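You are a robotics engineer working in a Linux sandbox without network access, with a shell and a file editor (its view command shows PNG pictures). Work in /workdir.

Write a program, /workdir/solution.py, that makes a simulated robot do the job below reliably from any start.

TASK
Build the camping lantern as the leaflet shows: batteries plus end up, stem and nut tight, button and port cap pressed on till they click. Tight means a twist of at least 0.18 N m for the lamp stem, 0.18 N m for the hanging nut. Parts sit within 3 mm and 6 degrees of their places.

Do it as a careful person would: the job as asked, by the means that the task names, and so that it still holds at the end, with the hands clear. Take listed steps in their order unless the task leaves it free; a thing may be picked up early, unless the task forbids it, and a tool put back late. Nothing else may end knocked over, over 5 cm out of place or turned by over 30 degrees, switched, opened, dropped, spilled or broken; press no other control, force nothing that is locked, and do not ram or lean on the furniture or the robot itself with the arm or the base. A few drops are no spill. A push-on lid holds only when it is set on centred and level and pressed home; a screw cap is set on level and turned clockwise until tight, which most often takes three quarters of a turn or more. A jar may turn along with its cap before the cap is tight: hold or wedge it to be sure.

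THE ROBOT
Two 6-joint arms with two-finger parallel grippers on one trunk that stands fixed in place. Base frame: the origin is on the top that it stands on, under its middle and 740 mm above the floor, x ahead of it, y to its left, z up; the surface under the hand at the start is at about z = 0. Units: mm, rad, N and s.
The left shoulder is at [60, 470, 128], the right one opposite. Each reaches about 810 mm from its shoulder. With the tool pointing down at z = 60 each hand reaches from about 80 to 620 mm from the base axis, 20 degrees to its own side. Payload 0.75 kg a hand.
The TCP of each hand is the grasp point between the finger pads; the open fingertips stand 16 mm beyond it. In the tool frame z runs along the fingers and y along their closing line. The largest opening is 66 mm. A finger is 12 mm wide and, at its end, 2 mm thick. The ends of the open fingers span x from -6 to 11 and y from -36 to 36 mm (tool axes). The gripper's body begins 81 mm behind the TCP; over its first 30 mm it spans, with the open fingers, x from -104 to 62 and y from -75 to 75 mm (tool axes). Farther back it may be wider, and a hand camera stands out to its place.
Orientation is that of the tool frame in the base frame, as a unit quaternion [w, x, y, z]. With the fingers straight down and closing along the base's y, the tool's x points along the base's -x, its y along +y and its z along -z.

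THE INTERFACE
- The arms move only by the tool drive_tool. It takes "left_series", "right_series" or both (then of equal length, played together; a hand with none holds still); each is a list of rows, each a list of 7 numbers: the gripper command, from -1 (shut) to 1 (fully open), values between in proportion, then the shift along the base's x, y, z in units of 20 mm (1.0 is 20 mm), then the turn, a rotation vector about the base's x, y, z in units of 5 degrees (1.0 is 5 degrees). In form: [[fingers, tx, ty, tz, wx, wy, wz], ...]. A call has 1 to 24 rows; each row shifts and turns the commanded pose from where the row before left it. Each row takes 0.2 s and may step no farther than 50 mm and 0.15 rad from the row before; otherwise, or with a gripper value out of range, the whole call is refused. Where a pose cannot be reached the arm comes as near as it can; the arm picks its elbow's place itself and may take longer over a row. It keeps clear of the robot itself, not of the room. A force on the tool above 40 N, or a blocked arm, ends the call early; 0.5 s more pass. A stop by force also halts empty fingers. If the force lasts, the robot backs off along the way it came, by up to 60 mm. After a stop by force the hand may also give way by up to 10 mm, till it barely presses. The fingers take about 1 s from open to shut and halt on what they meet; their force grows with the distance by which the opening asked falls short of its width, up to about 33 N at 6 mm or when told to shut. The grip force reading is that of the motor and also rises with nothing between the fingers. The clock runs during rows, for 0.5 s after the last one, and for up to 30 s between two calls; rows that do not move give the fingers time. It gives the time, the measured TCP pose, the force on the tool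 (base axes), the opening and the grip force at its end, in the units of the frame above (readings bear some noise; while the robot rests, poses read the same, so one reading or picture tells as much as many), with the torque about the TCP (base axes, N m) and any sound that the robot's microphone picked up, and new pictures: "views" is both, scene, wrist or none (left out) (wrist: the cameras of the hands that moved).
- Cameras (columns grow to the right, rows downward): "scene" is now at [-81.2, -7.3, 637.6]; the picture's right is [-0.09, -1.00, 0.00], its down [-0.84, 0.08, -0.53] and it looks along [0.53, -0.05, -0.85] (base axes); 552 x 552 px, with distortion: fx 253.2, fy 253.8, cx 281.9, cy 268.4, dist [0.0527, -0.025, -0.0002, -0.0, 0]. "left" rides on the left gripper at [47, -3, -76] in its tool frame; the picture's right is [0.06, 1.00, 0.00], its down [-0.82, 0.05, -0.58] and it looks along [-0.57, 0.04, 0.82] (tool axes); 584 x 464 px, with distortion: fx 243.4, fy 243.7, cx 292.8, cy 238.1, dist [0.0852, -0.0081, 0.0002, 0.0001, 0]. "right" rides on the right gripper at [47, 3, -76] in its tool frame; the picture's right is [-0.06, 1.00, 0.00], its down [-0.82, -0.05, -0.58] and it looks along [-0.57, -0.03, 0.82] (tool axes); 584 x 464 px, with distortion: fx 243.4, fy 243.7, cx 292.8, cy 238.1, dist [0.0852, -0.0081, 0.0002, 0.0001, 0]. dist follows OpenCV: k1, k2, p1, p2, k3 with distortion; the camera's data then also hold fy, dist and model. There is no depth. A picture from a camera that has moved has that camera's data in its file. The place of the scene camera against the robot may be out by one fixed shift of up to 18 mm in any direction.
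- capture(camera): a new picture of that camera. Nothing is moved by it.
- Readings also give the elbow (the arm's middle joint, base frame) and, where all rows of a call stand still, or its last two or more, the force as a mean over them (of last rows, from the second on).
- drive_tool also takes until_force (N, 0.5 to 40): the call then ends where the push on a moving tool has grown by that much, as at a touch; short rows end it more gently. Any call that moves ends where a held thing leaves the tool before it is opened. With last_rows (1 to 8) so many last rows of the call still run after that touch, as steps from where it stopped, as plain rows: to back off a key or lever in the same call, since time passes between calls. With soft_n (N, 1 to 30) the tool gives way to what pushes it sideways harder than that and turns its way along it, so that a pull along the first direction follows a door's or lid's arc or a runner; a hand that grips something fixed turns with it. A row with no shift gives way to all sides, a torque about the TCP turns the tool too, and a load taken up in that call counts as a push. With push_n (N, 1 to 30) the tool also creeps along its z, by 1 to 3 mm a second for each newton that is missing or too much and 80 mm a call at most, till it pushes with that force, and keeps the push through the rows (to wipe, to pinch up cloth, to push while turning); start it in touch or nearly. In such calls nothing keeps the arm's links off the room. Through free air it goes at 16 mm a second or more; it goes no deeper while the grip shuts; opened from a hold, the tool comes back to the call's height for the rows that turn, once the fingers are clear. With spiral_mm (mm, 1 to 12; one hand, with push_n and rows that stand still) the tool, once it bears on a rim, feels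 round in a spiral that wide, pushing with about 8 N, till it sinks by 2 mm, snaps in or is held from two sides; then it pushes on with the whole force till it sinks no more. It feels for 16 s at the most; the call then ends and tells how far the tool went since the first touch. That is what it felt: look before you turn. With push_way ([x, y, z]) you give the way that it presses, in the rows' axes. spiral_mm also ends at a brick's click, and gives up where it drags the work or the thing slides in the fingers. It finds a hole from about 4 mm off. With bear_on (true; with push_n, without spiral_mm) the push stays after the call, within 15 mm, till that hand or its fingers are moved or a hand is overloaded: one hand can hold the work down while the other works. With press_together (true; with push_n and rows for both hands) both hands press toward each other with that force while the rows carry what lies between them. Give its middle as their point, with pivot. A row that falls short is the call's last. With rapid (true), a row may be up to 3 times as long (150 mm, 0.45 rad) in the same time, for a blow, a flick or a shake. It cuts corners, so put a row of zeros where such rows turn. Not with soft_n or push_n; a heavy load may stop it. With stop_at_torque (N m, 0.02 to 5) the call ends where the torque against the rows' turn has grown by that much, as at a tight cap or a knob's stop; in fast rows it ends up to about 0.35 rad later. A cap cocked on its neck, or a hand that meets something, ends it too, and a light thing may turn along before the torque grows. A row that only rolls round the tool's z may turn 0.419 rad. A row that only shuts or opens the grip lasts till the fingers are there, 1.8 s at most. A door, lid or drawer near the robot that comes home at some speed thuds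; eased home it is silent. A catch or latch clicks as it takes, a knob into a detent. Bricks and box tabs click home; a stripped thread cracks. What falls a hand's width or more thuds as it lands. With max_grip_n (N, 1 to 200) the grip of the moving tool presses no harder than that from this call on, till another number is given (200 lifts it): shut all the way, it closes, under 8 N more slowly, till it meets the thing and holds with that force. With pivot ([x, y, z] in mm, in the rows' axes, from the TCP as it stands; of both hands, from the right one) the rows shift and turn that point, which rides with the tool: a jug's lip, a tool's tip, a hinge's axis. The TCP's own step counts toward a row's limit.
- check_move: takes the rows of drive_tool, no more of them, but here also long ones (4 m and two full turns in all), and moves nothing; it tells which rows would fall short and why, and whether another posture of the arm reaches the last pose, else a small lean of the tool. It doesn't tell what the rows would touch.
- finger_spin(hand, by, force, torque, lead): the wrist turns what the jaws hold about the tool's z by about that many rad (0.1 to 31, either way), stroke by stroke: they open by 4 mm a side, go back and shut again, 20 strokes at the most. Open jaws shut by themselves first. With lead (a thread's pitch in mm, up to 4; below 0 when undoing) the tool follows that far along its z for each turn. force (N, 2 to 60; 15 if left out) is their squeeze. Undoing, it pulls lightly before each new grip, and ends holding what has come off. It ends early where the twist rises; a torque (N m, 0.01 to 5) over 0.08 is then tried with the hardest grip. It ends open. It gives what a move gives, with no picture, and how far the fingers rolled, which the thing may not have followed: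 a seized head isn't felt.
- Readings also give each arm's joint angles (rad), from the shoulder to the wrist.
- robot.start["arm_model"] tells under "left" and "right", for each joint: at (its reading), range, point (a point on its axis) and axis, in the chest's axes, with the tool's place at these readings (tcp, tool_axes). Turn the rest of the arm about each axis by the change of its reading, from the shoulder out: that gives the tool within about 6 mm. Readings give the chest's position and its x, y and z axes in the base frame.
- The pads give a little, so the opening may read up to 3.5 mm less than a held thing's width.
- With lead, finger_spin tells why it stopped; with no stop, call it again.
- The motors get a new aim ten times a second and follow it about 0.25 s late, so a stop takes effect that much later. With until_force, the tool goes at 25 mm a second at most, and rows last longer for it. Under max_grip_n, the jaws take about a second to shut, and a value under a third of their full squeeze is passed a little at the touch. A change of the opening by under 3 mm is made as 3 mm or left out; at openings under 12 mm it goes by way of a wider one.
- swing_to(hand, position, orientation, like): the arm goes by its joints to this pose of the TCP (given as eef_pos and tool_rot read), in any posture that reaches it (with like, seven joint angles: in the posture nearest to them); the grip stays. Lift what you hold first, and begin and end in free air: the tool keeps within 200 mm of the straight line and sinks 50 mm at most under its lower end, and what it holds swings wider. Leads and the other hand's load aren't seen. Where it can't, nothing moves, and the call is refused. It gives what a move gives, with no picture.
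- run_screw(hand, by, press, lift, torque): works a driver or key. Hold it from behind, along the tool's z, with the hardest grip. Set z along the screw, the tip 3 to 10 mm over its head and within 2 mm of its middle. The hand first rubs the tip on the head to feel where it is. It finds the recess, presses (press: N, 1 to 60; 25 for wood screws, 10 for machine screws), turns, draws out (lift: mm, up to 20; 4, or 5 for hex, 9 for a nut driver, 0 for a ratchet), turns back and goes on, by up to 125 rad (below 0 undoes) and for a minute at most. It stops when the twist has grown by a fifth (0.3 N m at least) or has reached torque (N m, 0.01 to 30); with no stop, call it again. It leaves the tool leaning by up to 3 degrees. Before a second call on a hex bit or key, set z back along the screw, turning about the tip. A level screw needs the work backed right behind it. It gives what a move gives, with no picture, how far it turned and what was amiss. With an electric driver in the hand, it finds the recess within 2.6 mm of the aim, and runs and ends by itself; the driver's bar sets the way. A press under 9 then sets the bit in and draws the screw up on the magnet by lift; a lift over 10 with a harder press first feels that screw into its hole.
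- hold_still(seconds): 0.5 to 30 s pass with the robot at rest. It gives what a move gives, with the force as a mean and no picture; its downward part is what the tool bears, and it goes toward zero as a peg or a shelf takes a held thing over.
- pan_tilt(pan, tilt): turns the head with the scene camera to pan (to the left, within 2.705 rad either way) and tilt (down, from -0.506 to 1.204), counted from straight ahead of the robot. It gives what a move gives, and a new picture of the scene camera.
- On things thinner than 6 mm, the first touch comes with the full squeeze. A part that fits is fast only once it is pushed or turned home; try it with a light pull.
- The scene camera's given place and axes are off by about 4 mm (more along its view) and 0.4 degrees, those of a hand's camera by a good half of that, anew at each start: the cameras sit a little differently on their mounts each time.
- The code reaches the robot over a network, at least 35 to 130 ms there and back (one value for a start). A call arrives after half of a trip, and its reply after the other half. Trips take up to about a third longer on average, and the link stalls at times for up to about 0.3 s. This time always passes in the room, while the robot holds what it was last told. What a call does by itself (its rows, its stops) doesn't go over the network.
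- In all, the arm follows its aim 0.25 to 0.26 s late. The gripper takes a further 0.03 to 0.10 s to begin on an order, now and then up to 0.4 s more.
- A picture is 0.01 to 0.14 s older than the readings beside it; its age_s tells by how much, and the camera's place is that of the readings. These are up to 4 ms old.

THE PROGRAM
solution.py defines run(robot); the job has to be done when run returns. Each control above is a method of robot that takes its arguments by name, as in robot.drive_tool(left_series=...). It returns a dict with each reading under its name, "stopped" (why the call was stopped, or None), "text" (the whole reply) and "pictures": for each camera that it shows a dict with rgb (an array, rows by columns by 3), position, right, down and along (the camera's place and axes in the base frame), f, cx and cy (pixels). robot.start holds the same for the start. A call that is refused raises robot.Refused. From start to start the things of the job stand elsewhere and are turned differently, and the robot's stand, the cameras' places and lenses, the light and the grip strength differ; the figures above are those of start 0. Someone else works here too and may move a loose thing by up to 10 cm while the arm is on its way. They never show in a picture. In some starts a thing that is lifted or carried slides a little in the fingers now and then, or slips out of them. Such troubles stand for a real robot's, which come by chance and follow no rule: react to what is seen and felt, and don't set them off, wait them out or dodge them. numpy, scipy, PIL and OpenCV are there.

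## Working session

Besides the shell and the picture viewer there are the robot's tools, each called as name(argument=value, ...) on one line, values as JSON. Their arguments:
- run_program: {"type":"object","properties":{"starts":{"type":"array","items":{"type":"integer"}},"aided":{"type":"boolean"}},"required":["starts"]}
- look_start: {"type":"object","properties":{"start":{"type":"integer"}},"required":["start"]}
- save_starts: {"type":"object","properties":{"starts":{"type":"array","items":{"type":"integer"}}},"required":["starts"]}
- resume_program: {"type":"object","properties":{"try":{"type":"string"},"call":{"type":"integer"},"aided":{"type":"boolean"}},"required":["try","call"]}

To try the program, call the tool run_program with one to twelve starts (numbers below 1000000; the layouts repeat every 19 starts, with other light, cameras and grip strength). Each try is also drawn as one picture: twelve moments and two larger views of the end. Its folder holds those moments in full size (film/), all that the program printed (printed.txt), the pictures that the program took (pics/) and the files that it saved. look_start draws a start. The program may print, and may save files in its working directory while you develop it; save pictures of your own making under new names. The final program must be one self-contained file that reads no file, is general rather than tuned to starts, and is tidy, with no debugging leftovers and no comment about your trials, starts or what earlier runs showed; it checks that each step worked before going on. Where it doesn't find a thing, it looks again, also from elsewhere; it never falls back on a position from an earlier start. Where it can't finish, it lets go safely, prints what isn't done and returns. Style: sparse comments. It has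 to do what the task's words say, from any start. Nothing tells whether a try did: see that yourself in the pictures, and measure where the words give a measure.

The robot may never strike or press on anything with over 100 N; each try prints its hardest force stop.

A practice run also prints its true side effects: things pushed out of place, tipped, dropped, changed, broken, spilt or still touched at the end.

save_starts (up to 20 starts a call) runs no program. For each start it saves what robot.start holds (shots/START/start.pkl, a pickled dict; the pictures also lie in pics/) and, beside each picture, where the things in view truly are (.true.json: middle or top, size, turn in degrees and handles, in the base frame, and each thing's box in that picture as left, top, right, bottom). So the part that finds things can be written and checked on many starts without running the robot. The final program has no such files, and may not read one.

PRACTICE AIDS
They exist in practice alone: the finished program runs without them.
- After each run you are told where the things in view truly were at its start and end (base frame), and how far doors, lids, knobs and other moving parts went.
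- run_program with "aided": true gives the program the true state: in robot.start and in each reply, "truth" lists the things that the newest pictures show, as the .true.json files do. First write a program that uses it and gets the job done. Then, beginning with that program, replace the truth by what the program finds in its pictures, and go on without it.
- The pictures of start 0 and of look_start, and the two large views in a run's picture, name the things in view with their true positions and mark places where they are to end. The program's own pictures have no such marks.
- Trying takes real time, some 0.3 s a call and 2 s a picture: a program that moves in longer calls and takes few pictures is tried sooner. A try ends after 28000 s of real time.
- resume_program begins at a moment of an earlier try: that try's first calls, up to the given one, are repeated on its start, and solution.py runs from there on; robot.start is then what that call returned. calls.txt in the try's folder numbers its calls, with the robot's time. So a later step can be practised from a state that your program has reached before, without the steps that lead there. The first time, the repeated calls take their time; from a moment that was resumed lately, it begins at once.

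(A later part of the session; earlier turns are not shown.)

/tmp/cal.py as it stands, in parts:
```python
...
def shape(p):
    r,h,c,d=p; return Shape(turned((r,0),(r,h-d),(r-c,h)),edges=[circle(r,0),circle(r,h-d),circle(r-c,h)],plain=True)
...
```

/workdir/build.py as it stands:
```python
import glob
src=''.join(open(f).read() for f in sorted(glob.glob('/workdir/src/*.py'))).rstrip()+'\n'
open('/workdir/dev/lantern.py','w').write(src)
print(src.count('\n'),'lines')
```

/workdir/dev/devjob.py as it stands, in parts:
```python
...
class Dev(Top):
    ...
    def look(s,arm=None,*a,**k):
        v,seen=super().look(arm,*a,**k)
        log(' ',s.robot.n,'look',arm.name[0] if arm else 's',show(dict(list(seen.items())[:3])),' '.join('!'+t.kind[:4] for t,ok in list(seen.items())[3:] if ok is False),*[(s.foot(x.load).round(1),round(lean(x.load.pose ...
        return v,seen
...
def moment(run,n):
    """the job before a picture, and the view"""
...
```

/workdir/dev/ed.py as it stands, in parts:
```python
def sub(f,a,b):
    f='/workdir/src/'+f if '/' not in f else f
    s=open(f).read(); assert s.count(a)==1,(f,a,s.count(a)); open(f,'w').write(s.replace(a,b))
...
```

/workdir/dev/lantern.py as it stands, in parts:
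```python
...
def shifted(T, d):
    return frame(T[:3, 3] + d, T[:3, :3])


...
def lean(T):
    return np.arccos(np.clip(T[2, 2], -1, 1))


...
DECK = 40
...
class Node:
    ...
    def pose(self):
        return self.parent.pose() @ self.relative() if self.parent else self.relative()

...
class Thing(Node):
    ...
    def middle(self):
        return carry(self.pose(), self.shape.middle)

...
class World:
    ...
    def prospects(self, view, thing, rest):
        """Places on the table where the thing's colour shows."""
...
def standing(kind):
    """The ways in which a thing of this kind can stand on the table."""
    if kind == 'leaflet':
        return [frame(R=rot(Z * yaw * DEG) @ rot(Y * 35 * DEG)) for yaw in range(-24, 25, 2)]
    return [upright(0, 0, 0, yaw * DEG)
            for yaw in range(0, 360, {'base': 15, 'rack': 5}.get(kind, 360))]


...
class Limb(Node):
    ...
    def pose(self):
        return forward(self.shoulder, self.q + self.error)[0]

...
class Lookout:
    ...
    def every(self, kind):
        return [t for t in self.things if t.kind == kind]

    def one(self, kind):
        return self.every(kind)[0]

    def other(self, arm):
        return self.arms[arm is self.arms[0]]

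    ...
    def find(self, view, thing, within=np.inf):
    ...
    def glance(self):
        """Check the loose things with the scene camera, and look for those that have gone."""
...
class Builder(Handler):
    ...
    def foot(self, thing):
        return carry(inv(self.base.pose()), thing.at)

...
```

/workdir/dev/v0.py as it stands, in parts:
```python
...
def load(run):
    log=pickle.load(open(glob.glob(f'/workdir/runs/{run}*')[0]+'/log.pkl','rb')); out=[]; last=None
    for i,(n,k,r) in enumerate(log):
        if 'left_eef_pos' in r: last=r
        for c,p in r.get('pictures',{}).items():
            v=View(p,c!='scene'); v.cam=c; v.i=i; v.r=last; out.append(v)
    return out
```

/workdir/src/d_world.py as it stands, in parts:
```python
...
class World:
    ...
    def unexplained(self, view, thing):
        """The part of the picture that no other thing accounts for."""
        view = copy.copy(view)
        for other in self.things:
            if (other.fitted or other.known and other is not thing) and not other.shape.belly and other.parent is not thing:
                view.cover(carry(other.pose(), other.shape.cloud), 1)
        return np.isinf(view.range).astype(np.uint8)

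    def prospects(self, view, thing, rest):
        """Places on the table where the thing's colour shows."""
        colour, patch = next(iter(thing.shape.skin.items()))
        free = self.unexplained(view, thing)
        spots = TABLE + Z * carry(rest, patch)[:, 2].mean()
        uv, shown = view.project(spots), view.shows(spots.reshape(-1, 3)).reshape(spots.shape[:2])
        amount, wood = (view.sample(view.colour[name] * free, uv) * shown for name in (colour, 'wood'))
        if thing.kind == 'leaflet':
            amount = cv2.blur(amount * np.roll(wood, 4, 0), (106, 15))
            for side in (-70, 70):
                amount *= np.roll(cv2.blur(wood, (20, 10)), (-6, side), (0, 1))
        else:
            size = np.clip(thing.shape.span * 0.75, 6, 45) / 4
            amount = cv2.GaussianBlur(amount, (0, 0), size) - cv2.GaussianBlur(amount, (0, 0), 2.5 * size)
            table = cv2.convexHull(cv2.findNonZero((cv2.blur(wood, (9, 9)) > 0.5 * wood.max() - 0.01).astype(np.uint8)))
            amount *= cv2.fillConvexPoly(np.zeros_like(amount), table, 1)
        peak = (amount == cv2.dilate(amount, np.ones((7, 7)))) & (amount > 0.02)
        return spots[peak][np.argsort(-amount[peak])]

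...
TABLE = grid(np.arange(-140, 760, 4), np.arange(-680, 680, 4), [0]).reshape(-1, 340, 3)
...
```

```bash
cd /workdir; cat dev/sol_test.py; for r in 052_start134 052_start137 052_start129; do echo == $r; ls runs/$r; tail -25 runs/$r/printed.txt | cut -c1-220; done
```

```text
import sys; sys.path.insert(0,'/workdir/dev')
from devjob import *
import re
ST=int(re.search(r'start(\d+)',os.getcwd())[1])
B='battery'
UPTO={141:2,46:2,143:6,129:6,134:6,137:6}.get(ST,99)
DROPS={143:{2:(0,0),3:(4,0),5:(15,10)},129:{0:(0,0),1:(0,0),2:(14,14),4:(0,7)},134:{0:(8,20),3:(18,0),5:(2,2)},137:{1:(-14,22),2:(-7,0),4:(0,18)},
 130:{6:(0,0),7:(0,0),8:(0,0),9:(0,0)},131:{10:(0,0),15:(0,0),16:(0,0),17:(0,0)}}.get(ST,{})
GLOBE=ST in (151,140)
if ST in (141,46): lantern.FIRM=10
_compare=Dev.compare
def compare(j,arm,*a):
    seen=_compare(j,arm,*a); t=arm.load
    if t and (d:=DROPS.pop(j.order.index(t),None)):
        top=SEATS[t.kind][0]; log(j.robot.n,'TEST DROP',t.kind,d,loud=True)
        arm.settle(shifted(arm.pose(),carry(j.base.pose(),(*(t.place+d),top+(23 if norm(d)>10 else 11)))-t.at))
        arm.set_jaws(arm.width+8); arm.held_width=0; raise Trouble('test drop')
    return seen
Dev.compare=compare
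def main(j):
    lantern.Builder=lambda robot:j; j.order=list(j.steps())
    if UPTO<99 or GLOBE:
        Dev.steps=lambda s:j.order[10:11] if GLOBE else j.order[:UPTO]; Dev.inspect=lambda s:None
    if GLOBE: Dev.put_on=lambda s,t:s.fetch(t); Dev.draw_near=lambda s:None
    lantern.run(j.robot); log('END',j.robot.n,loud=True)
def run(robot): guarded(main,robot)
== 052_start134
calls.txt
film
film.png
log.txt
mark732.pkl
moves.pkl
pics
printed.txt
solution.py
st
49 TEST DROP button (8, 20)
55 install button TROUBLE test drop
125 hunt button TROUBLE the button is nowhere to be seen
183 hunt button TROUBLE the button is nowhere to be seen
241 hunt button TROUBLE the button is nowhere to be seen
300 hunt button TROUBLE the button is nowhere to be seen
357 hunt button TROUBLE the button is nowhere to be seen
418 hunt button TROUBLE the button is nowhere to be seen
483 hunt button TROUBLE the button is nowhere to be seen
546 hunt button TROUBLE the button is nowhere to be seen
612 hunt button TROUBLE the button is nowhere to be seen
670 hunt button TROUBLE the button is nowhere to be seen
731 hunt button TROUBLE the button is nowhere to be seen
Stopped because the button is nowhere to be seen. Not done: button, cap, battery, battery, battery, battery, last check of the rods.
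END 732
MARK 732 
== 052_start137
calls.txt
film
film.png
log.txt
mark1222.pkl
moves.pkl
pics
printed.txt
solution.py
st
50 move base [180. -18.  -0.]
121 TEST DROP cap (-14, 22)
126 install cap TROUBLE test drop
251 hunt cap TROUBLE the cap is nowhere to be seen
454 hunt cap TROUBLE the cap is nowhere to be seen
546 hunt cap TROUBLE the cap is nowhere to be seen
699 hunt cap TROUBLE the cap is nowhere to be seen
780 hunt cap TROUBLE the cap is nowhere to be seen
934 hunt cap TROUBLE the cap is nowhere to be seen
1009 pick l cap 331 50 TROUBLE the cap is not where it was
1091 hunt cap TROUBLE the cap is nowhere to be seen
1113 pick l cap 179 -30 TROUBLE the cap is not where it was
1194 hunt cap TROUBLE the right arm fell short
1220 pick l cap 182 -30 TROUBLE the left arm fell short
Stopped because the left arm fell short. Not done: cap, battery, battery, battery, battery, last check of the rods.
END 1222
MARK 1222 
== 052_start129
calls.txt
film
film.png
log.txt
mark1099.pkl
moves.pkl
pics
printed.txt
solution.py
st
59 move diffuser [150. 203.   0.]
96 move battery [ 130. -102.    0.]
118 move base [244.  36.  -0.]
136 TEST DROP button (0, 0)
139 install button TROUBLE test drop
186 TEST DROP cap (0, 0)
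190 install cap TROUBLE test drop
235 confirm r cap TROUBLE the cap fell off
288 install cap TROUBLE the cap did not click
329 TEST DROP battery (14, 14)
333 install battery TROUBLE test drop
413 hunt battery TROUBLE the battery is nowhere to be seen
478 hunt battery TROUBLE the battery is nowhere to be seen
547 hunt battery TROUBLE the battery is nowhere to be seen
626 hunt battery TROUBLE the battery is nowhere to be seen
688 hunt battery TROUBLE the battery is nowhere to be seen
775 hunt battery TROUBLE the battery is nowhere to be seen
853 hunt battery TROUBLE the battery is nowhere to be seen
905 hunt battery TROUBLE the battery is nowhere to be seen
976 hunt battery TROUBLE the battery is nowhere to be seen
1039 hunt battery TROUBLE the battery is nowhere to be seen
1098 hunt battery TROUBLE the battery is nowhere to be seen
Stopped because the battery is nowhere to be seen. Not done: battery, battery, battery, battery, last check of the rods.
END 1099
MARK 1099 
```

```bash
cd /workdir/dev; cat devjob.py see.py lg.py; ls ../runs/052_start134/film ../runs/052_start134/st | head -60
```

```text
from dbg import *
import time,os,lantern
def log(*a,loud=False,**k):
    with open('log.txt','a') as f: print(*a,file=f,**k)
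    if loud: print(*a,**k)
lantern.print=lambda *a:log(*a,loud=len(a)==1)
class Tap:
    """logs calls; pictures go to png files"""
    def __init__(s,robot,n=0): s.r=robot; s.start=robot.start; s.log=[('start',{},robot.start)]; s.Refused=robot.Refused; s.n=n; s.last=robot.start
    def __getattr__(s,n):
        if n.startswith('__'): raise AttributeError(n)
        def f(**k):
            s.n+=1; r=getattr(s.r,n)(**k)
            if n=='capture': s.pic=r['pictures'][k['camera']]; s.pic['truth']=r.get('truth')
            elif n=='check_move': log('x' if 'body' in r['text'] else '?' if 'short' in r['text'] else '.',end='')
            else:
                s.last=r
                with open('moves.pkl','ab') as f: pickle.dump((s.n,n,k,{a:b for a,b in r.items() if a not in('pictures',)}),f)
                extra={a:b for a,b in r.items() if not a.startswith(('left','right','chest','head','pictures','text')) and a!='t' and b}
                extra.pop('stops so far',0); extra.pop('truth',0)
                if 'until_force' in k: extra={}; log('~',end='')
                pass
                if extra: log(' ',s.n,n,' '.join(f'{a}: {str(b)[:70 if a=='stopped' else 200]}' for a,b in extra.items() if not a.startswith('stopped ')),loud=any(w in r['text'] for w in ('thud','crack','out of reach')))
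            return r
        return f
def show(seen): return ' '.join(f"{'' if ok else '!'}{t.kind[:4]}:{ok:.2f}" for t,ok in seen.items() if ok is not None)
Top=getattr(lantern,'Builder',None) or Handler
class Dev(Top):
    verbose=0
    def __getstate__(s): return {k:v for k,v in s.__dict__.items() if k!='robot'}
    def picture(s,arm=None):
        v=super().picture(arm); os.makedirs('st',exist_ok=True); p=dict(s.robot.pic); p['rgb']=cv2.imencode('.png',p['rgb'])[1]
        pickle.dump((s,arm and arm.name,p),open(f'st/{s.robot.n:04d}.pkl','wb')); return v
    def look(s,arm=None,*a,**k):
        v,seen=super().look(arm,*a,**k)
        log(' ',s.robot.n,'look',arm.name[0] if arm else 's',show(dict(list(seen.items())[:3])),' '.join('!'+t.kind[:4] for t,ok in list(seen.items())[3:] if ok is False),*[(s.foot(x.load).round(1),round(lean(x.load.pose())/DEG,1),seen.get(x.load),x.width) for x in s.arms if x.load])
        return v,seen
    def mark(s,tag=''):
        pickle.dump(s,open(f'mark{s.robot.n}.pkl','wb')); print('MARK',s.robot.n,tag)
    def say(s,arm,tag,goal=None):
        r=s.robot.last; o=''
        if tag=='dn': print('(%.1f %.1f %.1f F%.0f)'%(*(s.foot(arm.load)-(*goal,0)),r[arm.name+'_ft_force'][2]),end=''); return
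        if arm.load:
            B=inv(s.base.pose())@arm.load.pose(); p=B[:3,3].copy()
            if goal is not None: p[:2]-=goal[:2]
            o='foot %s tilt %.1f'%(p.round(1),lean(B)/DEG)
        print(' ',s.robot.n,tag,o,'w %.1f'%arm.width,'F',r[arm.name+'_ft_force'],r['stopped'] or '',r.get('sound') or r.get('sounds') or '')
def begin(robot): return Dev(Tap(robot))
def resume(robot,run,n):
    j=pickle.load(open(glob.glob(f'/workdir/runs/{run}*/mark{n}.pkl')[0],'rb')); j.robot=Tap(robot,n)
    for t in j.things: t.shape=SHAPES[t.kind]
    for a in j.arms:
        if 'left_eef_pos' in robot.start: a.read(robot.start)
    return j
def moment(run,n):
    """the job before a picture, and the view"""
    j,name,p=pickle.load(open(min(glob.glob(f'/workdir/runs/{run}/st/*.pkl'),key=lambda f:abs(int(f[-8:-4])-n)),'rb')); p['rgb']=cv2.imdecode(p['rgb'],1)
    for t in j.things: t.shape=SHAPES[t.kind]
    j.clicks=0
    for t in j.things: t.__dict__.setdefault('tumbled',False); t.__dict__.setdefault('endwise',False)
    for a in j.arms: a.__dict__.setdefault('opening',66)
    for a in j.arms: a.__dict__.setdefault('home',tool_at(np.array([310,a.shoulder[1]/470*500,290]),.12*a.shoulder[1]/470))
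    class R:
        Refused=KeyError
        def capture(s,camera): return {'pictures':{camera:p}}
        def check_move(s,**k): return {'text':''}
    for a in j.arms:
        if not hasattr(a,"sag"): a.sag=j.world.state.add(np.zeros(6)); a.lever=np.zeros(6)
    for t in j.things:
        if 'known' in t.__dict__: t.found=t.__dict__.pop('known'); t.fitted=False
    if not j.rack.found and not j.one('stem').parent:
        for thing, place in zip(j.every('stem') + j.every('rod'), [(0, 0)] + SOCKETS): thing.put(j.rack, upright(*place, RACK_BOARD[5]), np.zeros(6)); thing.found = True
    j.__dict__.setdefault('failures',0); j.__dict__.setdefault('chance',np.random.default_rng(0))
    j.robot=R(); j.__class__=Top; arm=name and j.arms[name=='right']
    return j,arm
Shape.__reduce__=lambda s:(int,())
_line=Arm.correct
def line(s,T,*a,**k):
    r=_line(s,T,*a,**k); j=s.job
    if s.load and s.load is not j.base and getattr(s.load,'place',None) is not None:
        f=j.foot(s.load)-(*s.load.place,0)
        if norm(f[:2])<30: log('(%.1f %.1f %.1f F%.0f)'%(*f,r[s.name+'_ft_force'][2]),end='')
    return r
Arm.correct=line
def wrapm(name,loud,after=None):
    if not hasattr(Top,name): return
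    def f(s,*a,**k):
        d=' '.join(x.kind if isinstance(x,Thing) else x.name[0] if isinstance(x,Arm) else '%.0f'%(x/DEG) if isinstance(x,float) and name=='pick' else '' for x in a)
        log('\n%d %s %s'%(s.robot.n,name,d))
        try: r=getattr(Top,name)(s,*a,**k)
        except Exception as e: log(s.robot.n,name,d,'TROUBLE' if isinstance(e,Trouble) else 'ERROR '+str([(f.name,f.lineno) for f in __import__('traceback').extract_tb(e.__traceback__) if 'lantern' in f.filename][-3:]),str(e)[:75],loud=not getattr(e,'told',0)); e.told=1; raise
        log(s.robot.n,name,' '.join(d.split()),after(s,r,*a,**k) if after else '',loud=loud); return r
    setattr(Dev,name,f)
wrapm('pick',0,lambda s,r,arm,t,*a,**k:'w%.1f'%arm.width)
wrapm('move',1,lambda s,r,t,*a:t.at.round())
wrapm('install',0,lambda s,r,t,*a,**k:'%s tilt %.1f'%((s.foot(t)-(*t.place,0)).round(1),lean(t.pose())/DEG))
def twist(s,arm,*a,**k):
    r=Top.twist(s,arm,*a,**k); log('[%.1f %.2f%s z%.1f]'%(arm.q[5]/DEG,r[0],'S'*r[1],arm.at[2]),end=''); return r
Dev.twist=twist
wrapm('hunt',0,lambda s,r,t:'%s lean %.0f yaw %.0f'%(t.middle.round(),lean(t.pose())/DEG,t.yaw/DEG))
for n in ('lay_over','lay_aside'): wrapm(n,1)
wrapm('shove',1,lambda s,r,t,*a:(r,t.at.round()))
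_det=Arm.detour
def det(s,*a):
    r=_det(s,*a); log(s.job.robot.n if hasattr(s.job,'robot') and hasattr(s.job.robot,'n') else 0,'detour',s.name[0],r and len(r)); return r
Arm.detour=det
wrapm('confirm',0,lambda s,r,arm,t:'%s tilt %.1f'%((s.foot(t)-(*t.place,0)).round(1),lean(t.pose())/DEG))
def sway(s,v,rod):
    r=Top.sway(s,v,rod); log('sway',r is not None and r[:2].round(1)); return r
Dev.sway=sway
def side_sways(j):
    r=list(Top.side_sways(j)); log(j.robot.n,'SWAYS',*['%.1f'%norm(s) for _,s in r],loud=True); return r
Dev.side_sways=side_sways
for n in ('stand_up','inspect','balance','steady','post','brace','park','release','approach','survey'): wrapm(n,0)
def guarded(main,robot):
    import traceback
    j=begin(robot)
    try: main(j)
    except Exception as e:
        print('FAILED',j.robot.n,repr(e),[(f.name,f.lineno) for f in traceback.extract_tb(e.__traceback__) if 'lantern' in f.filename][-4:])
    j.mark()
"""see.py RUN [kind] n n n : overlays after the look"""
from devjob import *
cv2.imwrite('/workdir/v/z.png',np.zeros((8,8,3),np.uint8)); run=sys.argv[1]; a=sys.argv[2:]; kind=None; dots=True; ims=[]
for n in a:
    if n=='raw': dots=False; continue
    if n=='dots': dots=True; continue
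    if n=='all': kind=None; continue
    if not n.isdigit(): kind=n; continue
    j,arm=moment(run,int(n)); v,seen=j.look(arm)
    if kind:
        k,*pad=kind.split(':'); t=min(j.every(k),key=lambda t:min(norm(t.middle-x.at) for x in j.arms) if t.known else 1e9)
        im=zoom(j.world,v,t,size=340,pad=float(pad[0]) if pad else 1.5,dots=dots)
    else: im=overlay(j.world,v,1 if len(a)>2 else 2,flip=bool(arm),mask=False,things=None if dots else [Thing(Filter(),'cap')])
    cv2.putText(im,n,(4,16),0,.55,(0,255,255),2); ims.append(im)
tile(ims,min(len(ims),4 if kind else 2))
"""lg.py RUN a b [width]: log lines between call numbers"""
import sys,glob,re
f=glob.glob(f'/workdir/runs/{sys.argv[1]}/log.txt')[0]; a,b=int(sys.argv[2]),int(sys.argv[3]); w=int(sys.argv[4]) if len(sys.argv)>4 else 400; n=0
for l in open(f):
    l=re.sub(r"\s*\d+ \w+ truth: .*","",l); l=re.sub(r"truth: .*","",l); l=re.sub(r"\d+ drive_tool stopped.*changed by as.*","~",l)
    m=re.search(r'(?:^|\s)(\d+) [a-z]',l)
    if m: n=int(m[1])
    l=re.sub(r'\s+',' ',l.replace('(array(','').replace(' ,',',')).strip()
    if a<=n<=b and l and not re.match(r'\d+ (post|park|release|approach|brace)[ a-z]*$',l): print(l if len(l)<w else l[:w//3]+' ... '+l[-2*w//3:])
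../runs/052_start134/film:
00_0s.png
01_194s.png
02_539s.png
03_741s.png
04_905s.png
05_1050s.png
06_1183s.png
07_1188s.png
08_1330s.png
09_1452s.png
10_1457s.png
11_1587s.png

../runs/052_start134/st:
0007.pkl
0010.pkl
0012.pkl
0015.pkl
0018.pkl
0021.pkl
0023.pkl
0026.pkl
0029.pkl
0032.pkl
0034.pkl
0037.pkl
0044.pkl
0048.pkl
0049.pkl
0064.pkl
0066.pkl
0068.pkl
0071.pkl
0073.pkl
0080.pkl
0085.pkl
0089.pkl
0092.pkl
0099.pkl
0102.pkl
0105.pkl
0108.pkl
0115.pkl
0119.pkl
0122.pkl
0125.pkl
0128.pkl
0130.pkl
0132.pkl
0135.pkl
0137.pkl
0141.pkl
0146.pkl
0150.pkl
0153.pkl
0159.pkl
0162.pkl
0164.pkl
0167.pkl
```

```bash
cd /workdir; sed -n 295,380p src/d_world.py; sed -n 1,75p src/e_arm.py
```

```text
        colour, patch = next(iter(thing.shape.skin.items()))
        facing = (~thing.shape.hides(patch, carry(inv(T), view.camera.at), -0.3)).sum()
        if len(local) < 14 or len(skin.get(colour, ())) <= 0.45 * facing or view.shows(carry(T, thing.shape.cloud)).mean() < 0.4:
            return 0, T
        middle = carry(T, [patch.mean(0)])
        reach = 2 + min((6 + 0.3 * thing.shape.span) * view.f[0] / norm(middle - view.camera.at), within)
        shift, score = view.match(*view.trace(carry(T, local), tangents @ T[:3, :3].T), skin, reach, max(1, reach // 10))
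        if thing.kind != 'leaflet':
            hull = cv2.convexHull(view.project(carry(T, thing.shape.cloud)).astype(np.float32))[:, 0] + shift
            around = hull + 4 * unit(hull - hull.mean(0))
            score -= 0.5 * view.sample(view.colour[colour], around).mean()
        moved = view.on_plane(view.project(middle) + shift, middle[0, 2]) - middle
        return (score, shifted(T, moved[0])) if np.isfinite(moved).all() else (0, T)

    def search(self, view, thing, groups, near, within):
        """Look for the thing on the table, resting in one of the given groups of ways."""
        patch, rated = next(iter(thing.shape.skin.values())).mean(0), []
        for rests in groups:
            spots = [p for p in self.prospects(view, thing, rests[0]) if norm((p - near)[:2]) < within]
            spots = [near] * (within < 100 or thing.kind == 'base') + spots[:5 if len(rests) > 1 else 12]
            poses = [shifted(rest, (spot - carry(rest, patch)) * (1, 1, 0)) for spot in spots for rest in rests]
            rated += sorted([self.rate(view, thing, T) for T in poses], key=lambda r: -r[0])[:6 if len(rests) > 1 else 3]
        return self.choose(view, thing, rated, len(groups[-1]) > 1)

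    def search_rod(self, view, rod):
        """A fallen rod shows as a streak that is greyer than both its sides."""
        streaks, steps, free = [], np.arange(-320, 320, 2), self.unexplained(view, rod)
        before, centre = (rod.parent, rod.relative()), np.nan_to_num(view.on_plane(view.centre, 3)[0])
        wood = view.colour['wood'] * (view.haze < -0.4) * (view.feature[..., 0] > 70)
        for yaw in np.arange(0, 180, 3) * DEG:
            spots = carry(upright(*centre, yaw), grid(steps, steps, [0])).reshape(len(steps), -1, 3)
            uv = view.project(spots)
            haze = view.sample(view.haze, uv)
            ridge = ramp(haze - cv2.dilate(haze, np.uint8([[1, 0, 0, 0, 0, 0, 0, 0, 1]])), 0.08, 0.22)
            on_table = (cv2.blur(view.sample(wood, uv), (31, 31)) > 0.35) & (abs(spots).max(2) < 700)
            streak = cv2.blur(ridge * view.sample(free, uv) * on_table, (2, 80), borderType=cv2.BORDER_CONSTANT)
            streaks.append((streak.max(), frame(spots[streak == streak.max()][0], rot(Z * yaw) @ rot(Y * PI / 2))))
        for score, T in sorted(streaks, key=lambda streak: -streak[0])[:6]:
            rod.put(None, T @ frame(-80 * Z), np.array([4, 4, 2, 0.02, 0.02, 0.04]), T[:3, 3])
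            if score > 0.4 and self.fit(view, rod, within=3):
                return True
        rod.put(*before, WOBBLE)
        return False

    def choose(self, view, thing, rated, turns):
        """Put the thing at the best of these rated poses, if the picture bears it out."""
        state, best = self.state, 0
        chosen = *_, x, P = thing.parent, thing.local, thing.pivot, state.x, state.P
        for score, T in rated:
            if score > 0.37:
                state.x, state.P = x.copy(), P.copy()
                thing.put(None, T, np.array([30, 30, 0, 0, 0, 0.2 * turns]), carry(T, thing.shape.middle))
                support = self.fit(view, thing, within=3)
                if support and (score := max(score, self.rate(view, thing, thing.pose(), 0)[0])) > 0.4:
                    if (merit := score + 0.5 * support * turns) > best:
                        best, chosen = merit, (None, thing.local, thing.pivot, state.x, state.P)
        thing.parent, thing.local, thing.pivot, state.x, state.P = chosen
        thing.found |= best > 0
        return best > 0


TABLE = grid(np.arange(-140, 760, 4), np.arange(-680, 680, 4), [0]).reshape(-1, 340, 3)


def standing(kind):
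    """The ways in which a thing of this kind can stand on the table."""
    if kind == 'leaflet':
        return [frame(R=rot(Z * yaw * DEG) @ rot(Y * 35 * DEG)) for yaw in range(-24, 25, 2)]
    return [upright(0, 0, 0, yaw * DEG)
            for yaw in range(0, 360, {'base': 15, 'rack': 5}.get(kind, 360))]


def lying(kind):
    shape = SHAPES[kind]
    tilts = (68, 90, 112) if shape.belly else (90,)
    return [frame(Z * shape.radius, rot(Z * yaw * DEG) @ rot(Y * tilt * DEG)) @ frame(-Z * shape.height / 2)
            for yaw in range(0, 360, 20) for tilt in tilts]


# ---------------------------------------------------------------- arms

SLACK = np.array([0.15, 0.25, 0.25, 0.25, 0.3, 0.25]) * DEG
SAG = np.array([0, 0.8, 0.8, 1, 1, 0]) * DEG
FINGER_EDGES = [((-4.08, 0.8, 8.24), (-23.22, 6.12, -44.62)), ((7.6, 0.07, 15.94), (2.22, -0.02, 15.76)),
                ((16.87, 20.51, -25.96), (9.66, 4.68, 10.17))]
FINGER_HULL = np.array([(-4, 0.8, 8), (2, 0, 16), (7.6, 0, 16), (9.7, 4.7, 10), (-32, 8, -68), (-32, 40, -68),
                        (22, 31, -50), (22, 8, -58)])
MIRROR = np.array([1, -1, 1])
FINGER_BOXES = np.array([(-5, 10, 0, 6, 6, 16), (-10, 14, 1, 13, -8, 6), (-17, 18, 2, 21, -27, -8),
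                         (-27, 23, 4, 32, -81, -27)], float).reshape(-1, 3, 2)
HAND_BOXES = np.array([(-22, 18, -76, 76, -108, -81), (-45, 15, -22, 22, -140, -85), (-130, -45, -25, 25, -140, -96),
                       (15, 62, -24, 24, -102, -72), (-42, 42, -42, 42, -235, -140)], float).reshape(-1, 3, 2)
FIXTURES = [hoops((52, 0), (52, 20), (52, 40)), np.vstack([hoops((34, z)) - X * z / 3 for z in range(0, 400, 20)])] + [
    hoops(*circles) + (x, y, 0) for y in (-470, 470)
    for x, *circles in ((60, (110, 0), (110, 15)), (60, (75, 40), (75, 70), (75, 100)), (-80, (65, 0), (65, 75)))]
FOOTPRINT = np.array([101 * way / norm(way, 4) for way in circle(1, 0)[0]])
PEDESTALS = np.vstack([(FOOTPRINT if z < 90 else circle(80, 0, n=32)[0]) + (60, y, z)
                       for z in range(24, 200, 20) for y in (-470, 470)])
KEEP_OUT = np.vstack([PEDESTALS] + [circle(52, z, -z / 3, 0, 20)[0] for z in range(60, 400, 20)])  # the robot lets no hand in
PLAY = np.array([0.11, 0.21, 0.13, 0.1, 0.17, 0.1]) * DEG
STILL = np.array([0.05, 0.15, 0.1, 0.15, 0.15, 0.4]) * DEG
FINE = np.array([0.4, 0.4, 0.7, 0.4 * DEG, 0.4 * DEG, 0.8 * DEG])
DETOUR = np.array([0.3, 0.3, 0.3, 0.4, 0.2, 0.7])
ROW = np.repeat([20, 5 * DEG], 3)
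REST = np.zeros(6)
FIRM = 28
PAD = np.array([2.5, 0, 8])  # the middle of a grip in the tool frame
TIP = np.array([8.5, 0, 16])


def hand_boxes(width):
    finger = FINGER_BOXES + Y[:, None] * min(width, 66) / 2
    return np.vstack([finger, np.sort(finger * MIRROR[:, None]), HAND_BOXES])


HAND_CLOUD = box_cloud(hand_boxes(60))
LINK_CLOUD = corners((-24, 24) * 3)


class Limb(Node):
    """Where an arm's tool truly is: the read joint angles plus lasting and passing errors."""

    def __init__(self, state, name, start):
        self.state, self.name, self.q = state, name, None
        self.shoulder = np.array([60, 470 if name == 'left' else -470, 128.0])
        self.offset, self.sag, self.slack = state.add(np.full(6, 2 * DEG)), state.add(SAG), state.add(SLACK)
        self.read(start)
        lens = inv(self.reading) @ camera_frame(start['pictures'][name])
        self.camera = Camera(state, self, lens, np.array([2.5, 2.5, 2.5, 0.3 * DEG, 0.3 * DEG, 0.3 * DEG]))

    def read(self, reply):
        w, x, y, z = reply[self.name + '_tool_rot']
        self.reading = frame(reply[self.name + '_eef_pos'], Rotation.from_quat([x, y, z, w]).as_matrix())
        q = inverse(self.shoulder, self.reading, strict=False)
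        if self.q is not None:
            self.state.fade(self.slack, SLACK, np.exp(-norm(q - self.q) / 2))
        self.q, self.width = q, reply[self.name + '_width']
        tool, axes, points = forward(self.shoulder, q)
        self.lever = np.cross(carry(tool, -100 * Z) - points, axes)[:, 2] / 300

    @property
    def error(self):
        return self.state.x[self.offset] + self.state.x[self.sag] * self.lever + self.state.x[self.slack]

    def pose(self):
        return forward(self.shoulder, self.q + self.error)[0]

    def gain(self):
        _, axes, points = forward(self.shoulder, self.q + self.error)
        G = np.zeros((6, len(self.state.x)))
        G[:, self.offset] = G[:, self.slack] = np.hstack([np.cross(points, axes), axes]).T
        G[:, self.sag] = G[:, self.offset] * self.lever
        return G
```

```bash
cd /workdir/dev; cat > tr.py <<'E'
from devjob import *
run,kind=sys.argv[1:3]; last=None
for f in sorted(glob.glob(f'/workdir/runs/{run}/st/*.pkl')):
    j,name,p=pickle.load(open(f,'rb'))
    tr=p.get('truth') or []
    s=[str({k:v for k,v in t.items() if k not in('box',)})[:230] for t in tr if kind in str(t.get('name',t))[:40]]
    if s and s!=last: print(f[-8:-4],name,*s,sep='\n   '); last=s
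E
python tr.py 052_start134 button | head -30;  python tr.py 052_start134 base | head -6; python tr.py 052_start137 cap | head -30;  python tr.py 052_start137 base | tail -3; python lg.py 052_start134 55 126 200
```

```text
0007
   None
   {'name': 'lantern base', 'centre': [188.0, -11.0, 50.0], 'size': [128.0, 168.0, 100.0], 'yaw': -43.0, 'tilt': 0, 'foot_top_z': [0.0, 100.0]}
0050
   None
   {'name': 'lantern base', 'centre': [165.0, -18.0, 50.0], 'size': [128.0, 168.0, 100.0], 'yaw': -95.0, 'tilt': 0, 'foot_top_z': [0.0, 100.0]}
59 install button
59 survey
64 look s leaf:0.86 hood:0.75 cove:0.78
66 look s leaf:0.91 base:0.83 hood:0.82
68 look s leaf:0.94 base:0.81 hood:0.75
68 survey
68 hunt button
71 look l base:0.88
73 look l base:0.85
..
80 look r base:0.86 batt:0.93 nut:0.72
85 look l base:0.86 diff:0.90
89 look r base:0.76 refl:0.85 batt:0.92
92 look l base:0.84 cove:0.79 rack:0.55
...
99 look r
102 look r hood:0.74 refl:0.87
105 look r batt:0.93 nut:0.70
108 look l leaf:0.83 cove:0.80
....
115 look l rack:0.70
.
119 look l cove:0.83 rack:0.64
122 look r hood:0.85
125 look l rack:0.66 stem:0.80
125 hunt button TROUBLE the button is nowhere to be seen
125 install button TROUBLE the button is nowhere to be seen
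125 install button
125 survey
```

```bash
cd /workdir/dev; python see.py 052_start134 raw 71 73 80 85; cp ../v/z.png ../v/a.png; python lg.py 052_start137 126 252 200 | head -50
```

```text
130 install cap
130 survey
135 look s leaf:0.90 hood:0.80 cove:0.83
137 look s leaf:0.95 base:0.87 hood:0.88
139 look s leaf:0.91 base:0.83 hood:0.73
139 survey
139 hunt cap
142 look l base:0.86 cove:0.79
147 look r base:0.86 cove:0.88
149 look r base:0.87 refl:0.90
..
156 look l base:0.86 cove:0.81 rack:0.54
161 look r base:0.59
163 look r base:0.86 hood:0.82 refl:0.91
166 look l
169 look l leaf:0.85 base:0.80 cove:0.83
....
177 look r
xxxxxxxxxxxxxxx.xxx..xxxx.xxx.xx.
214 look r
217 look r leaf:0.69 hood:0.79
....
225 look l rack:0.78
.......
236 look l
239 look l leaf:0.66 !rack:0.00 stem:0.48
242 look r hood:0.78 refl:0.67 nut:0.58
245 look l rack:0.73
248 look r hood:0.76
251 look l !leaf:0.00
251 hunt cap TROUBLE the cap is nowhere to be seen
251 install cap TROUBLE the cap is nowhere to be seen
251 install cap
251 survey
```

View /workdir/v/a.png

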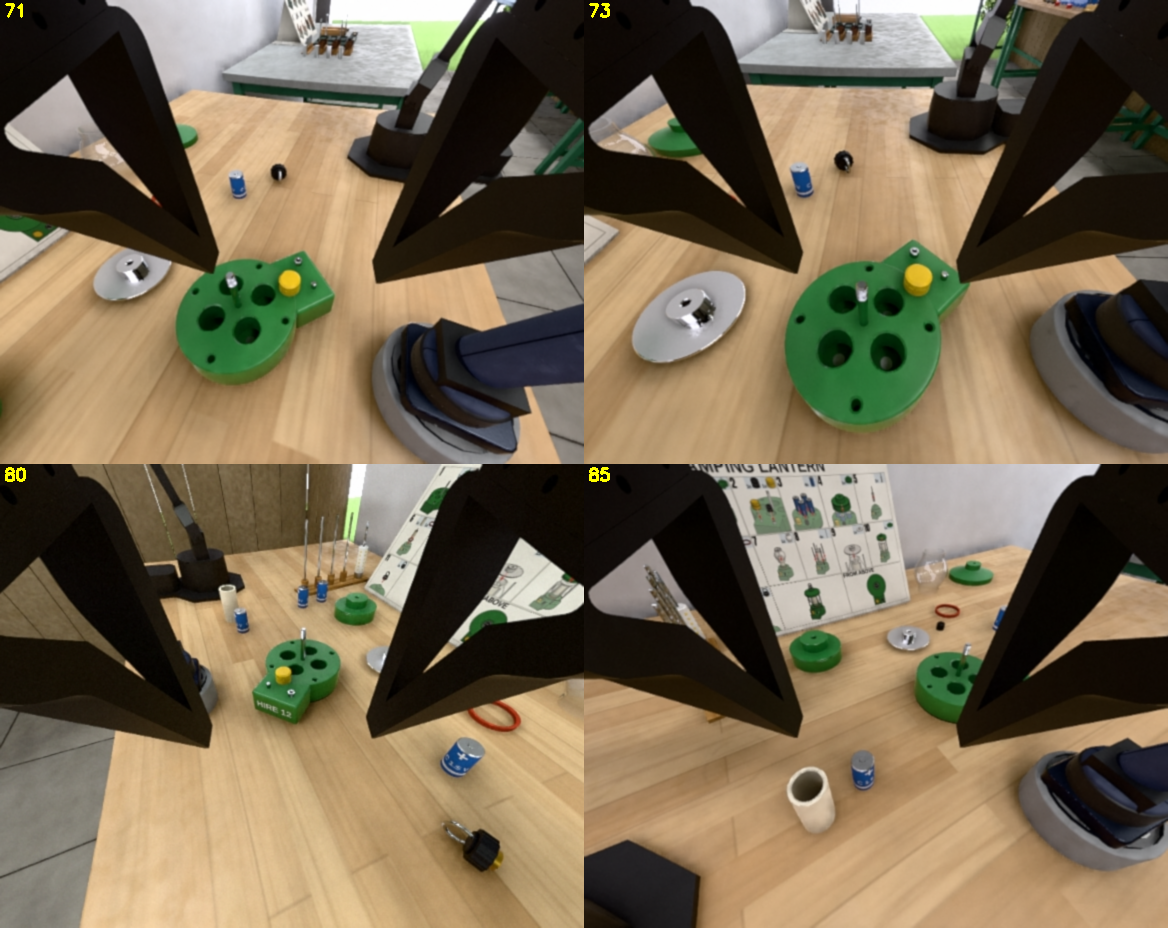

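```bash
cd /workdir/dev; cat > t1.py <<'E'
from devjob import *
run,n,kind=sys.argv[1],int(sys.argv[2]),sys.argv[3]
j,arm=moment(run,n); v,seen=j.look(arm)
t=[t for t in j.every(kind) if not t.found][0]; print(t.floor,t.tumbled,t.middle,j.base.middle)
rests=[shifted(T,Z*t.floor) for T in standing(kind)]
print(j.world.prospects(v,t,rests[0])[:5])
print(j.find(v,t),t.middle,lean(t.pose())/DEG,j.foot(t))
E
python t1.py 052_start134 73 button; python t1.py 052_start137 149 cap; python lg.py 052_start129 333 380 200 | head -20; python see.py 052_start137 raw 147 149; cp ../v/z.png ../v/a.png
```

```text
40.0 True [145.7  -38.85  79.04] [183.62 -12.54  50.25]
[]
False [145.7  -38.85  79.04] 0.4260771033820219 [ -9.79 -64.72  70.24]
0.0 True [-57.54   8.53   8.9 ] [165.44 -16.62  50.25]
[[ 16.   376.     7.31]
 [ 88.   372.     7.31]
 [140.   424.     7.31]
 [ 56.   -16.     7.31]
 [140.   504.     7.31]]
True [143.47 422.88   8.9 ] 90.0 [-431.01  -77.19    8.9 ]
337 install battery
337 survey
342 look s leaf:0.81 hood:0.74 cove:0.83
344 look s leaf:0.89 base:0.82 hood:0.79
346 look s leaf:0.91 base:0.82 hood:0.78
346 survey
346 hunt battery
349 look l base:0.83
351 look l base:0.78 cove:0.80
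..
355 look l base:0.79 cove:0.76
357 look l base:0.81 cove:0.86 rack:0.75
361 look r refl:0.78 batt:0.95 seal:0.73
366 look l base:0.80 cove:0.88 !glob
370 look r base:0.80 hood:0.88
373 look l leaf:0.76
...
379 look l rack:0.72 stem:0.86
```

View /workdir/v/a.png

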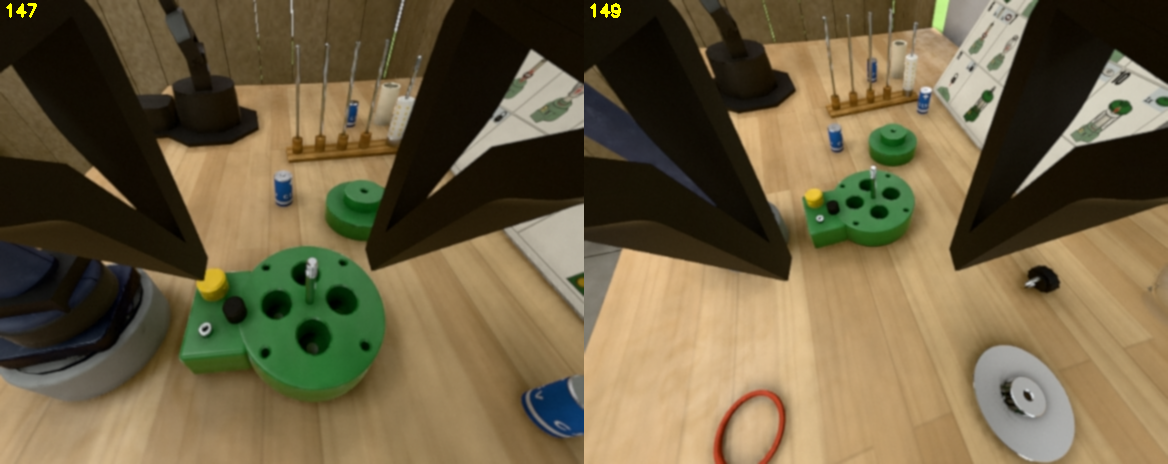

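```bash
cd /workdir/dev; cat ed.py; python - <<'E'
from ed import *
sub('d_world.py',"""            if (other.fitted or other.known and other is not thing) and not other.shape.belly and other.parent is not thing:
                view.cover""","""            under = thing.floor and other.kind == 'base'
            if (other.fitted or other.known and other is not thing) and not (other.shape.belly or other.parent is thing or under):
                view.cover""")
E
cd ..; python build.py; cd dev
python t1.py 052_start134 73 button; python t1.py 052_start137 147 cap; python t1.py 052_start129 351 battery;  python see.py 052_start129 raw 349 351; cp ../v/z.png ../v/a.png
```

```text
def sub(f,a,b):
    f='/workdir/src/'+f if '/' not in f else f
    s=open(f).read(); assert s.count(a)==1,(f,a,s.count(a)); open(f,'w').write(s.replace(a,b))
def cut(f,a,b,new):
    """replace from the start of a up to (not including) b"""
    f='/workdir/src/'+f if '/' not in f else f
    s=open(f).read(); assert s.count(a)==1,(f,a,s.count(a)); i=s.index(a); j=s.index(b,i+1) if b else len(s); open(f,'w').write(s[:i]+new+s[j:])
2226 lines
40.0 True [145.7  -38.85  79.04] [183.62 -12.54  50.25]
[[152.   -40.    48.36]
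 [200.     4.    48.36]
 [196.    44.    48.36]]
True [151.81 -39.95  48.8 ] 0.0 [ -4.61 -61.36  40.  ]
40.0 True [-57.99   8.38   8.9 ] [165.   -16.93  50.25]
[[-80.   516.    47.31]
 [-28.   616.    47.31]
 [ 84.   636.    47.31]
 [120.   -20.    47.31]
 [ 64.   -32.    47.31]]
True [120.59 -19.58  47.7 ] 0.0 [  5.9  -63.74  40.  ]
40.0 True [199.53  43.26  85.76] [253.64  50.66  50.25]
[[196.   52.   67.6]]
True [199.84  43.04  64.  ] 0.0 [42.69 14.14 40.  ]
```

View /workdir/v/a.png

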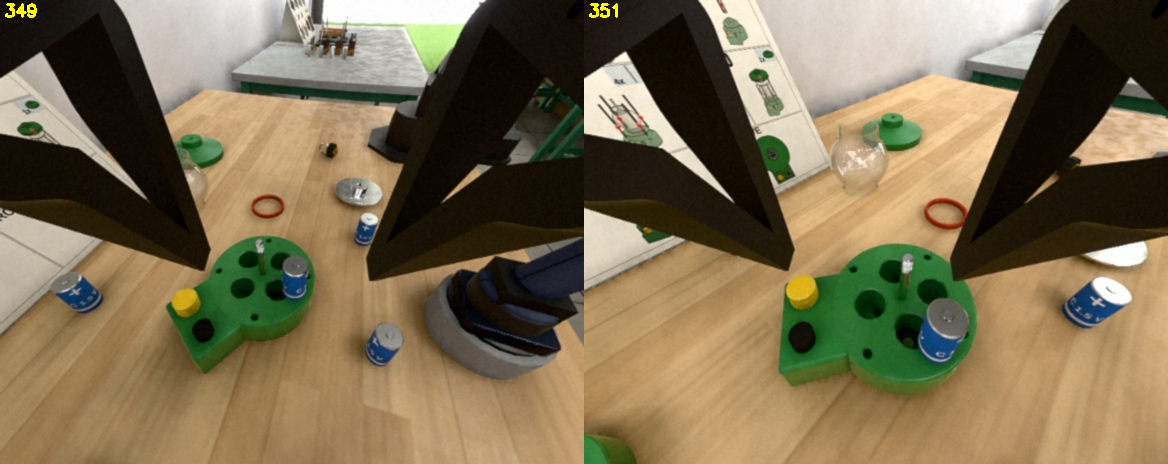

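```bash
cd /workdir/dev; python - <<'E'
from ed import *
sub('d_world.py',"""            amount *= cv2.fillConvexPoly(np.zeros_like(amount), table, 1)
""","""            amount *= cv2.fillConvexPoly(np.zeros_like(amount), table, 1) * ~FEET
""")
sub('d_world.py',""".reshape(-1, 340, 3)
""",""".reshape(-1, 340, 3)
FEET = norm(np.dstack([(TABLE[..., 0] - 60).clip(0), abs(TABLE[..., 1]) - 470]), 4, axis=2) < 98
""")
E
cd ..; python build.py; cd dev
cat > t2.py <<'E'
from devjob import *
import time
for run in sys.argv[1:]:
  k=0
  for f in sorted(glob.glob(f'/workdir/runs/{run}/st/*.pkl')):
    n=int(f[-8:-4]); j,arm=moment(run,n)
    if not arm or arm.load or not j.base.found or j.one('cover').fitted or not 120<norm(arm.camera.at-j.base.middle)<260: continue
    k+=1
    if k>10: break
    v,seen=j.look(arm); t=j.one('cap'); was=t.fitted; t.found=False; t.floor=DECK; t.tumbled=True; t0=time.time()
    r=j.find(v,t); print(run,n,was,r,j.foot(t).round() if r else '', round(time.time()-t0,1))
E
python t2.py 052_start134 052_start130 & python t2.py 052_start143 052_start131; wait
```

```text
2227 lines
052_start143 10 False False  0.6
052_start143 12 False False  0.7
052_start143 15 False False  0.5
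052_start143 21 False True [-26.  -4.  40.] 1.1
052_start143 23 False False  0.8
052_start143 26 False False  1.1
052_start143 37 False False  0.2
052_start143 65 False False  0.9
052_start143 67 False False  1.0
052_start143 88 False False  0.5
052_start131 10 False False  0.4
052_start131 15 False False  0.6
052_start131 17 False False  0.6
052_start131 20 False False  0.9
052_start131 30 False False  0.3
052_start131 33 False False  0.1
052_start131 59 False False  0.3
052_start131 61 False False  0.4
052_start131 63 False False  0.4
052_start131 66 False False  0.2
052_start134 10 False False  0.8
052_start134 12 False False  1.0
052_start134 15 False False  0.6
052_start134 21 False True [ 38. -70.  49.] 0.8
052_start134 23 False False  0.5
052_start134 26 False True [-23. -12.  49.] 1.1
052_start134 32 False False  0.1
052_start134 34 False False  0.1
052_start134 37 False False  0.1
052_start134 73 False False  1.0
052_start130 10 False False  0.9
052_start130 12 False False  0.9
052_start130 15 False False  0.8
052_start130 21 False False  0.8
052_start130 23 False False  0.7
052_start130 26 False False  1.0
052_start130 32 False False  1.0
052_start130 34 False False  0.7
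052_start130 54 False False  0.1
052_start130 56 False False  0.1
```

```bash
cd /workdir/dev; cat > t3.py <<'E'
from devjob import *
for run in sys.argv[1:]:
  k=0
  for f in sorted(glob.glob(f'/workdir/runs/{run}/st/*.pkl')):
    n=int(f[-8:-4]); j,arm=moment(run,n); t=j.one('cap')
    if t.fitted or t.held or (arm and (not t.found or norm(arm.at-t.at)>250)): continue
    k+=1
    if k>12: break
    if not arm: j.glance()
    v,seen=j.look(arm); was=t.found and t.middle.round(); t.found=False; t.floor=0
    r=j.find(v,t); print(run,n,arm and arm.name,was,r,t.middle.round() if r else '')
E
python t3.py 052_start141 > /tmp/a & python t3.py 052_start46 > /tmp/b; wait; cat /tmp/a /tmp/b;  python t1.py 052_start137 149 cap
```

```text
052_start141 7 None [  82. -350.    8.] True [  82. -351.    8.]
052_start141 18 None [  84. -351.    8.] True [  84. -351.    8.]
052_start141 29 None [  85. -351.    8.] True [  85. -351.    8.]
052_start141 51 None [  84. -351.    8.] True [  84. -352.    8.]
052_start141 106 None [  83. -352.    8.] True [  83. -352.    8.]
052_start141 114 right [  82. -349.    8.] True [  82. -349.    8.]
052_start141 116 right [  81. -349.    8.] True [  81. -349.    8.]
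052_start141 120 right [  82. -349.    8.] True [  82. -349.    8.]
052_start46 7 None [634. 625.   8.] True [633. 625.   8.]
052_start46 18 None [643. 635.   8.] True [642. 635.   8.]
052_start46 29 None [646. 641.   8.] True [  74. -353.    8.]
052_start46 52 None [648. 643.   8.] True [  75. -352.    8.]
052_start46 113 None [648. 645.   8.] True [  78. -352.    8.]
052_start46 115 left [648. 645.   8.] False 
052_start46 117 None [  78. -352.    8.] True [  78. -352.    8.]
052_start46 125 right [  79. -351.    8.] True [  79. -351.    8.]
052_start46 127 right [  80. -351.    8.] True [  80. -351.    8.]
052_start46 130 right [  81. -351.    8.] True [  81. -351.    8.]
0.0 True [-57.54   8.53   8.9 ] [165.44 -16.62  50.25]
[[ 16.   372.     7.31]
 [ 88.   372.     7.31]
 [ 56.   -16.     7.31]
 [104.   612.     7.31]
 [104.   660.     7.31]]
True [686.78 685.46   8.9 ] 90.0 [-742.67  447.11    8.9 ]
```

```bash
cd /workdir/dev; python - <<'E'
from ed import *
sub('d_world.py',"table, 1) * ~FEET","table, 1) * OPEN")
sub('d_world.py',"""FEET = norm(np.dstack([(TABLE[..., 0] - 60).clip(0), abs(TABLE[..., 1]) - 470]), 4, axis=2) < 98
""","""FEET = norm(np.dstack([(TABLE[..., 0] - 60).clip(0), abs(TABLE[..., 1]) - 470]), 4, axis=2) < 98
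OPEN = ~FEET & (norm(TABLE, axis=2) < 820)
""")
E
cd ..; python build.py; cd dev; python t1.py 052_start137 149 cap; python t3.py 052_start46 | head -3; cmp ../solution.py sol_test.py; du -sh ../runs
```

```text
2228 lines
0.0 True [-57.54   8.53   8.9 ] [165.44 -16.62  50.25]
[[ 16.   372.     7.31]
 [ 88.   372.     7.31]
 [ 56.   -16.     7.31]
 [104.   612.     7.31]
 [104.   660.     7.31]]
True [113.02 677.04   8.9 ] 90.0 [-687.82 -127.79    8.9 ]
052_start46 7 None False False 
052_start46 18 None [643. 635.   8.] False 
052_start46 29 None [646. 641.   8.] True [  74. -353.    8.]
2.5G	../runs
```

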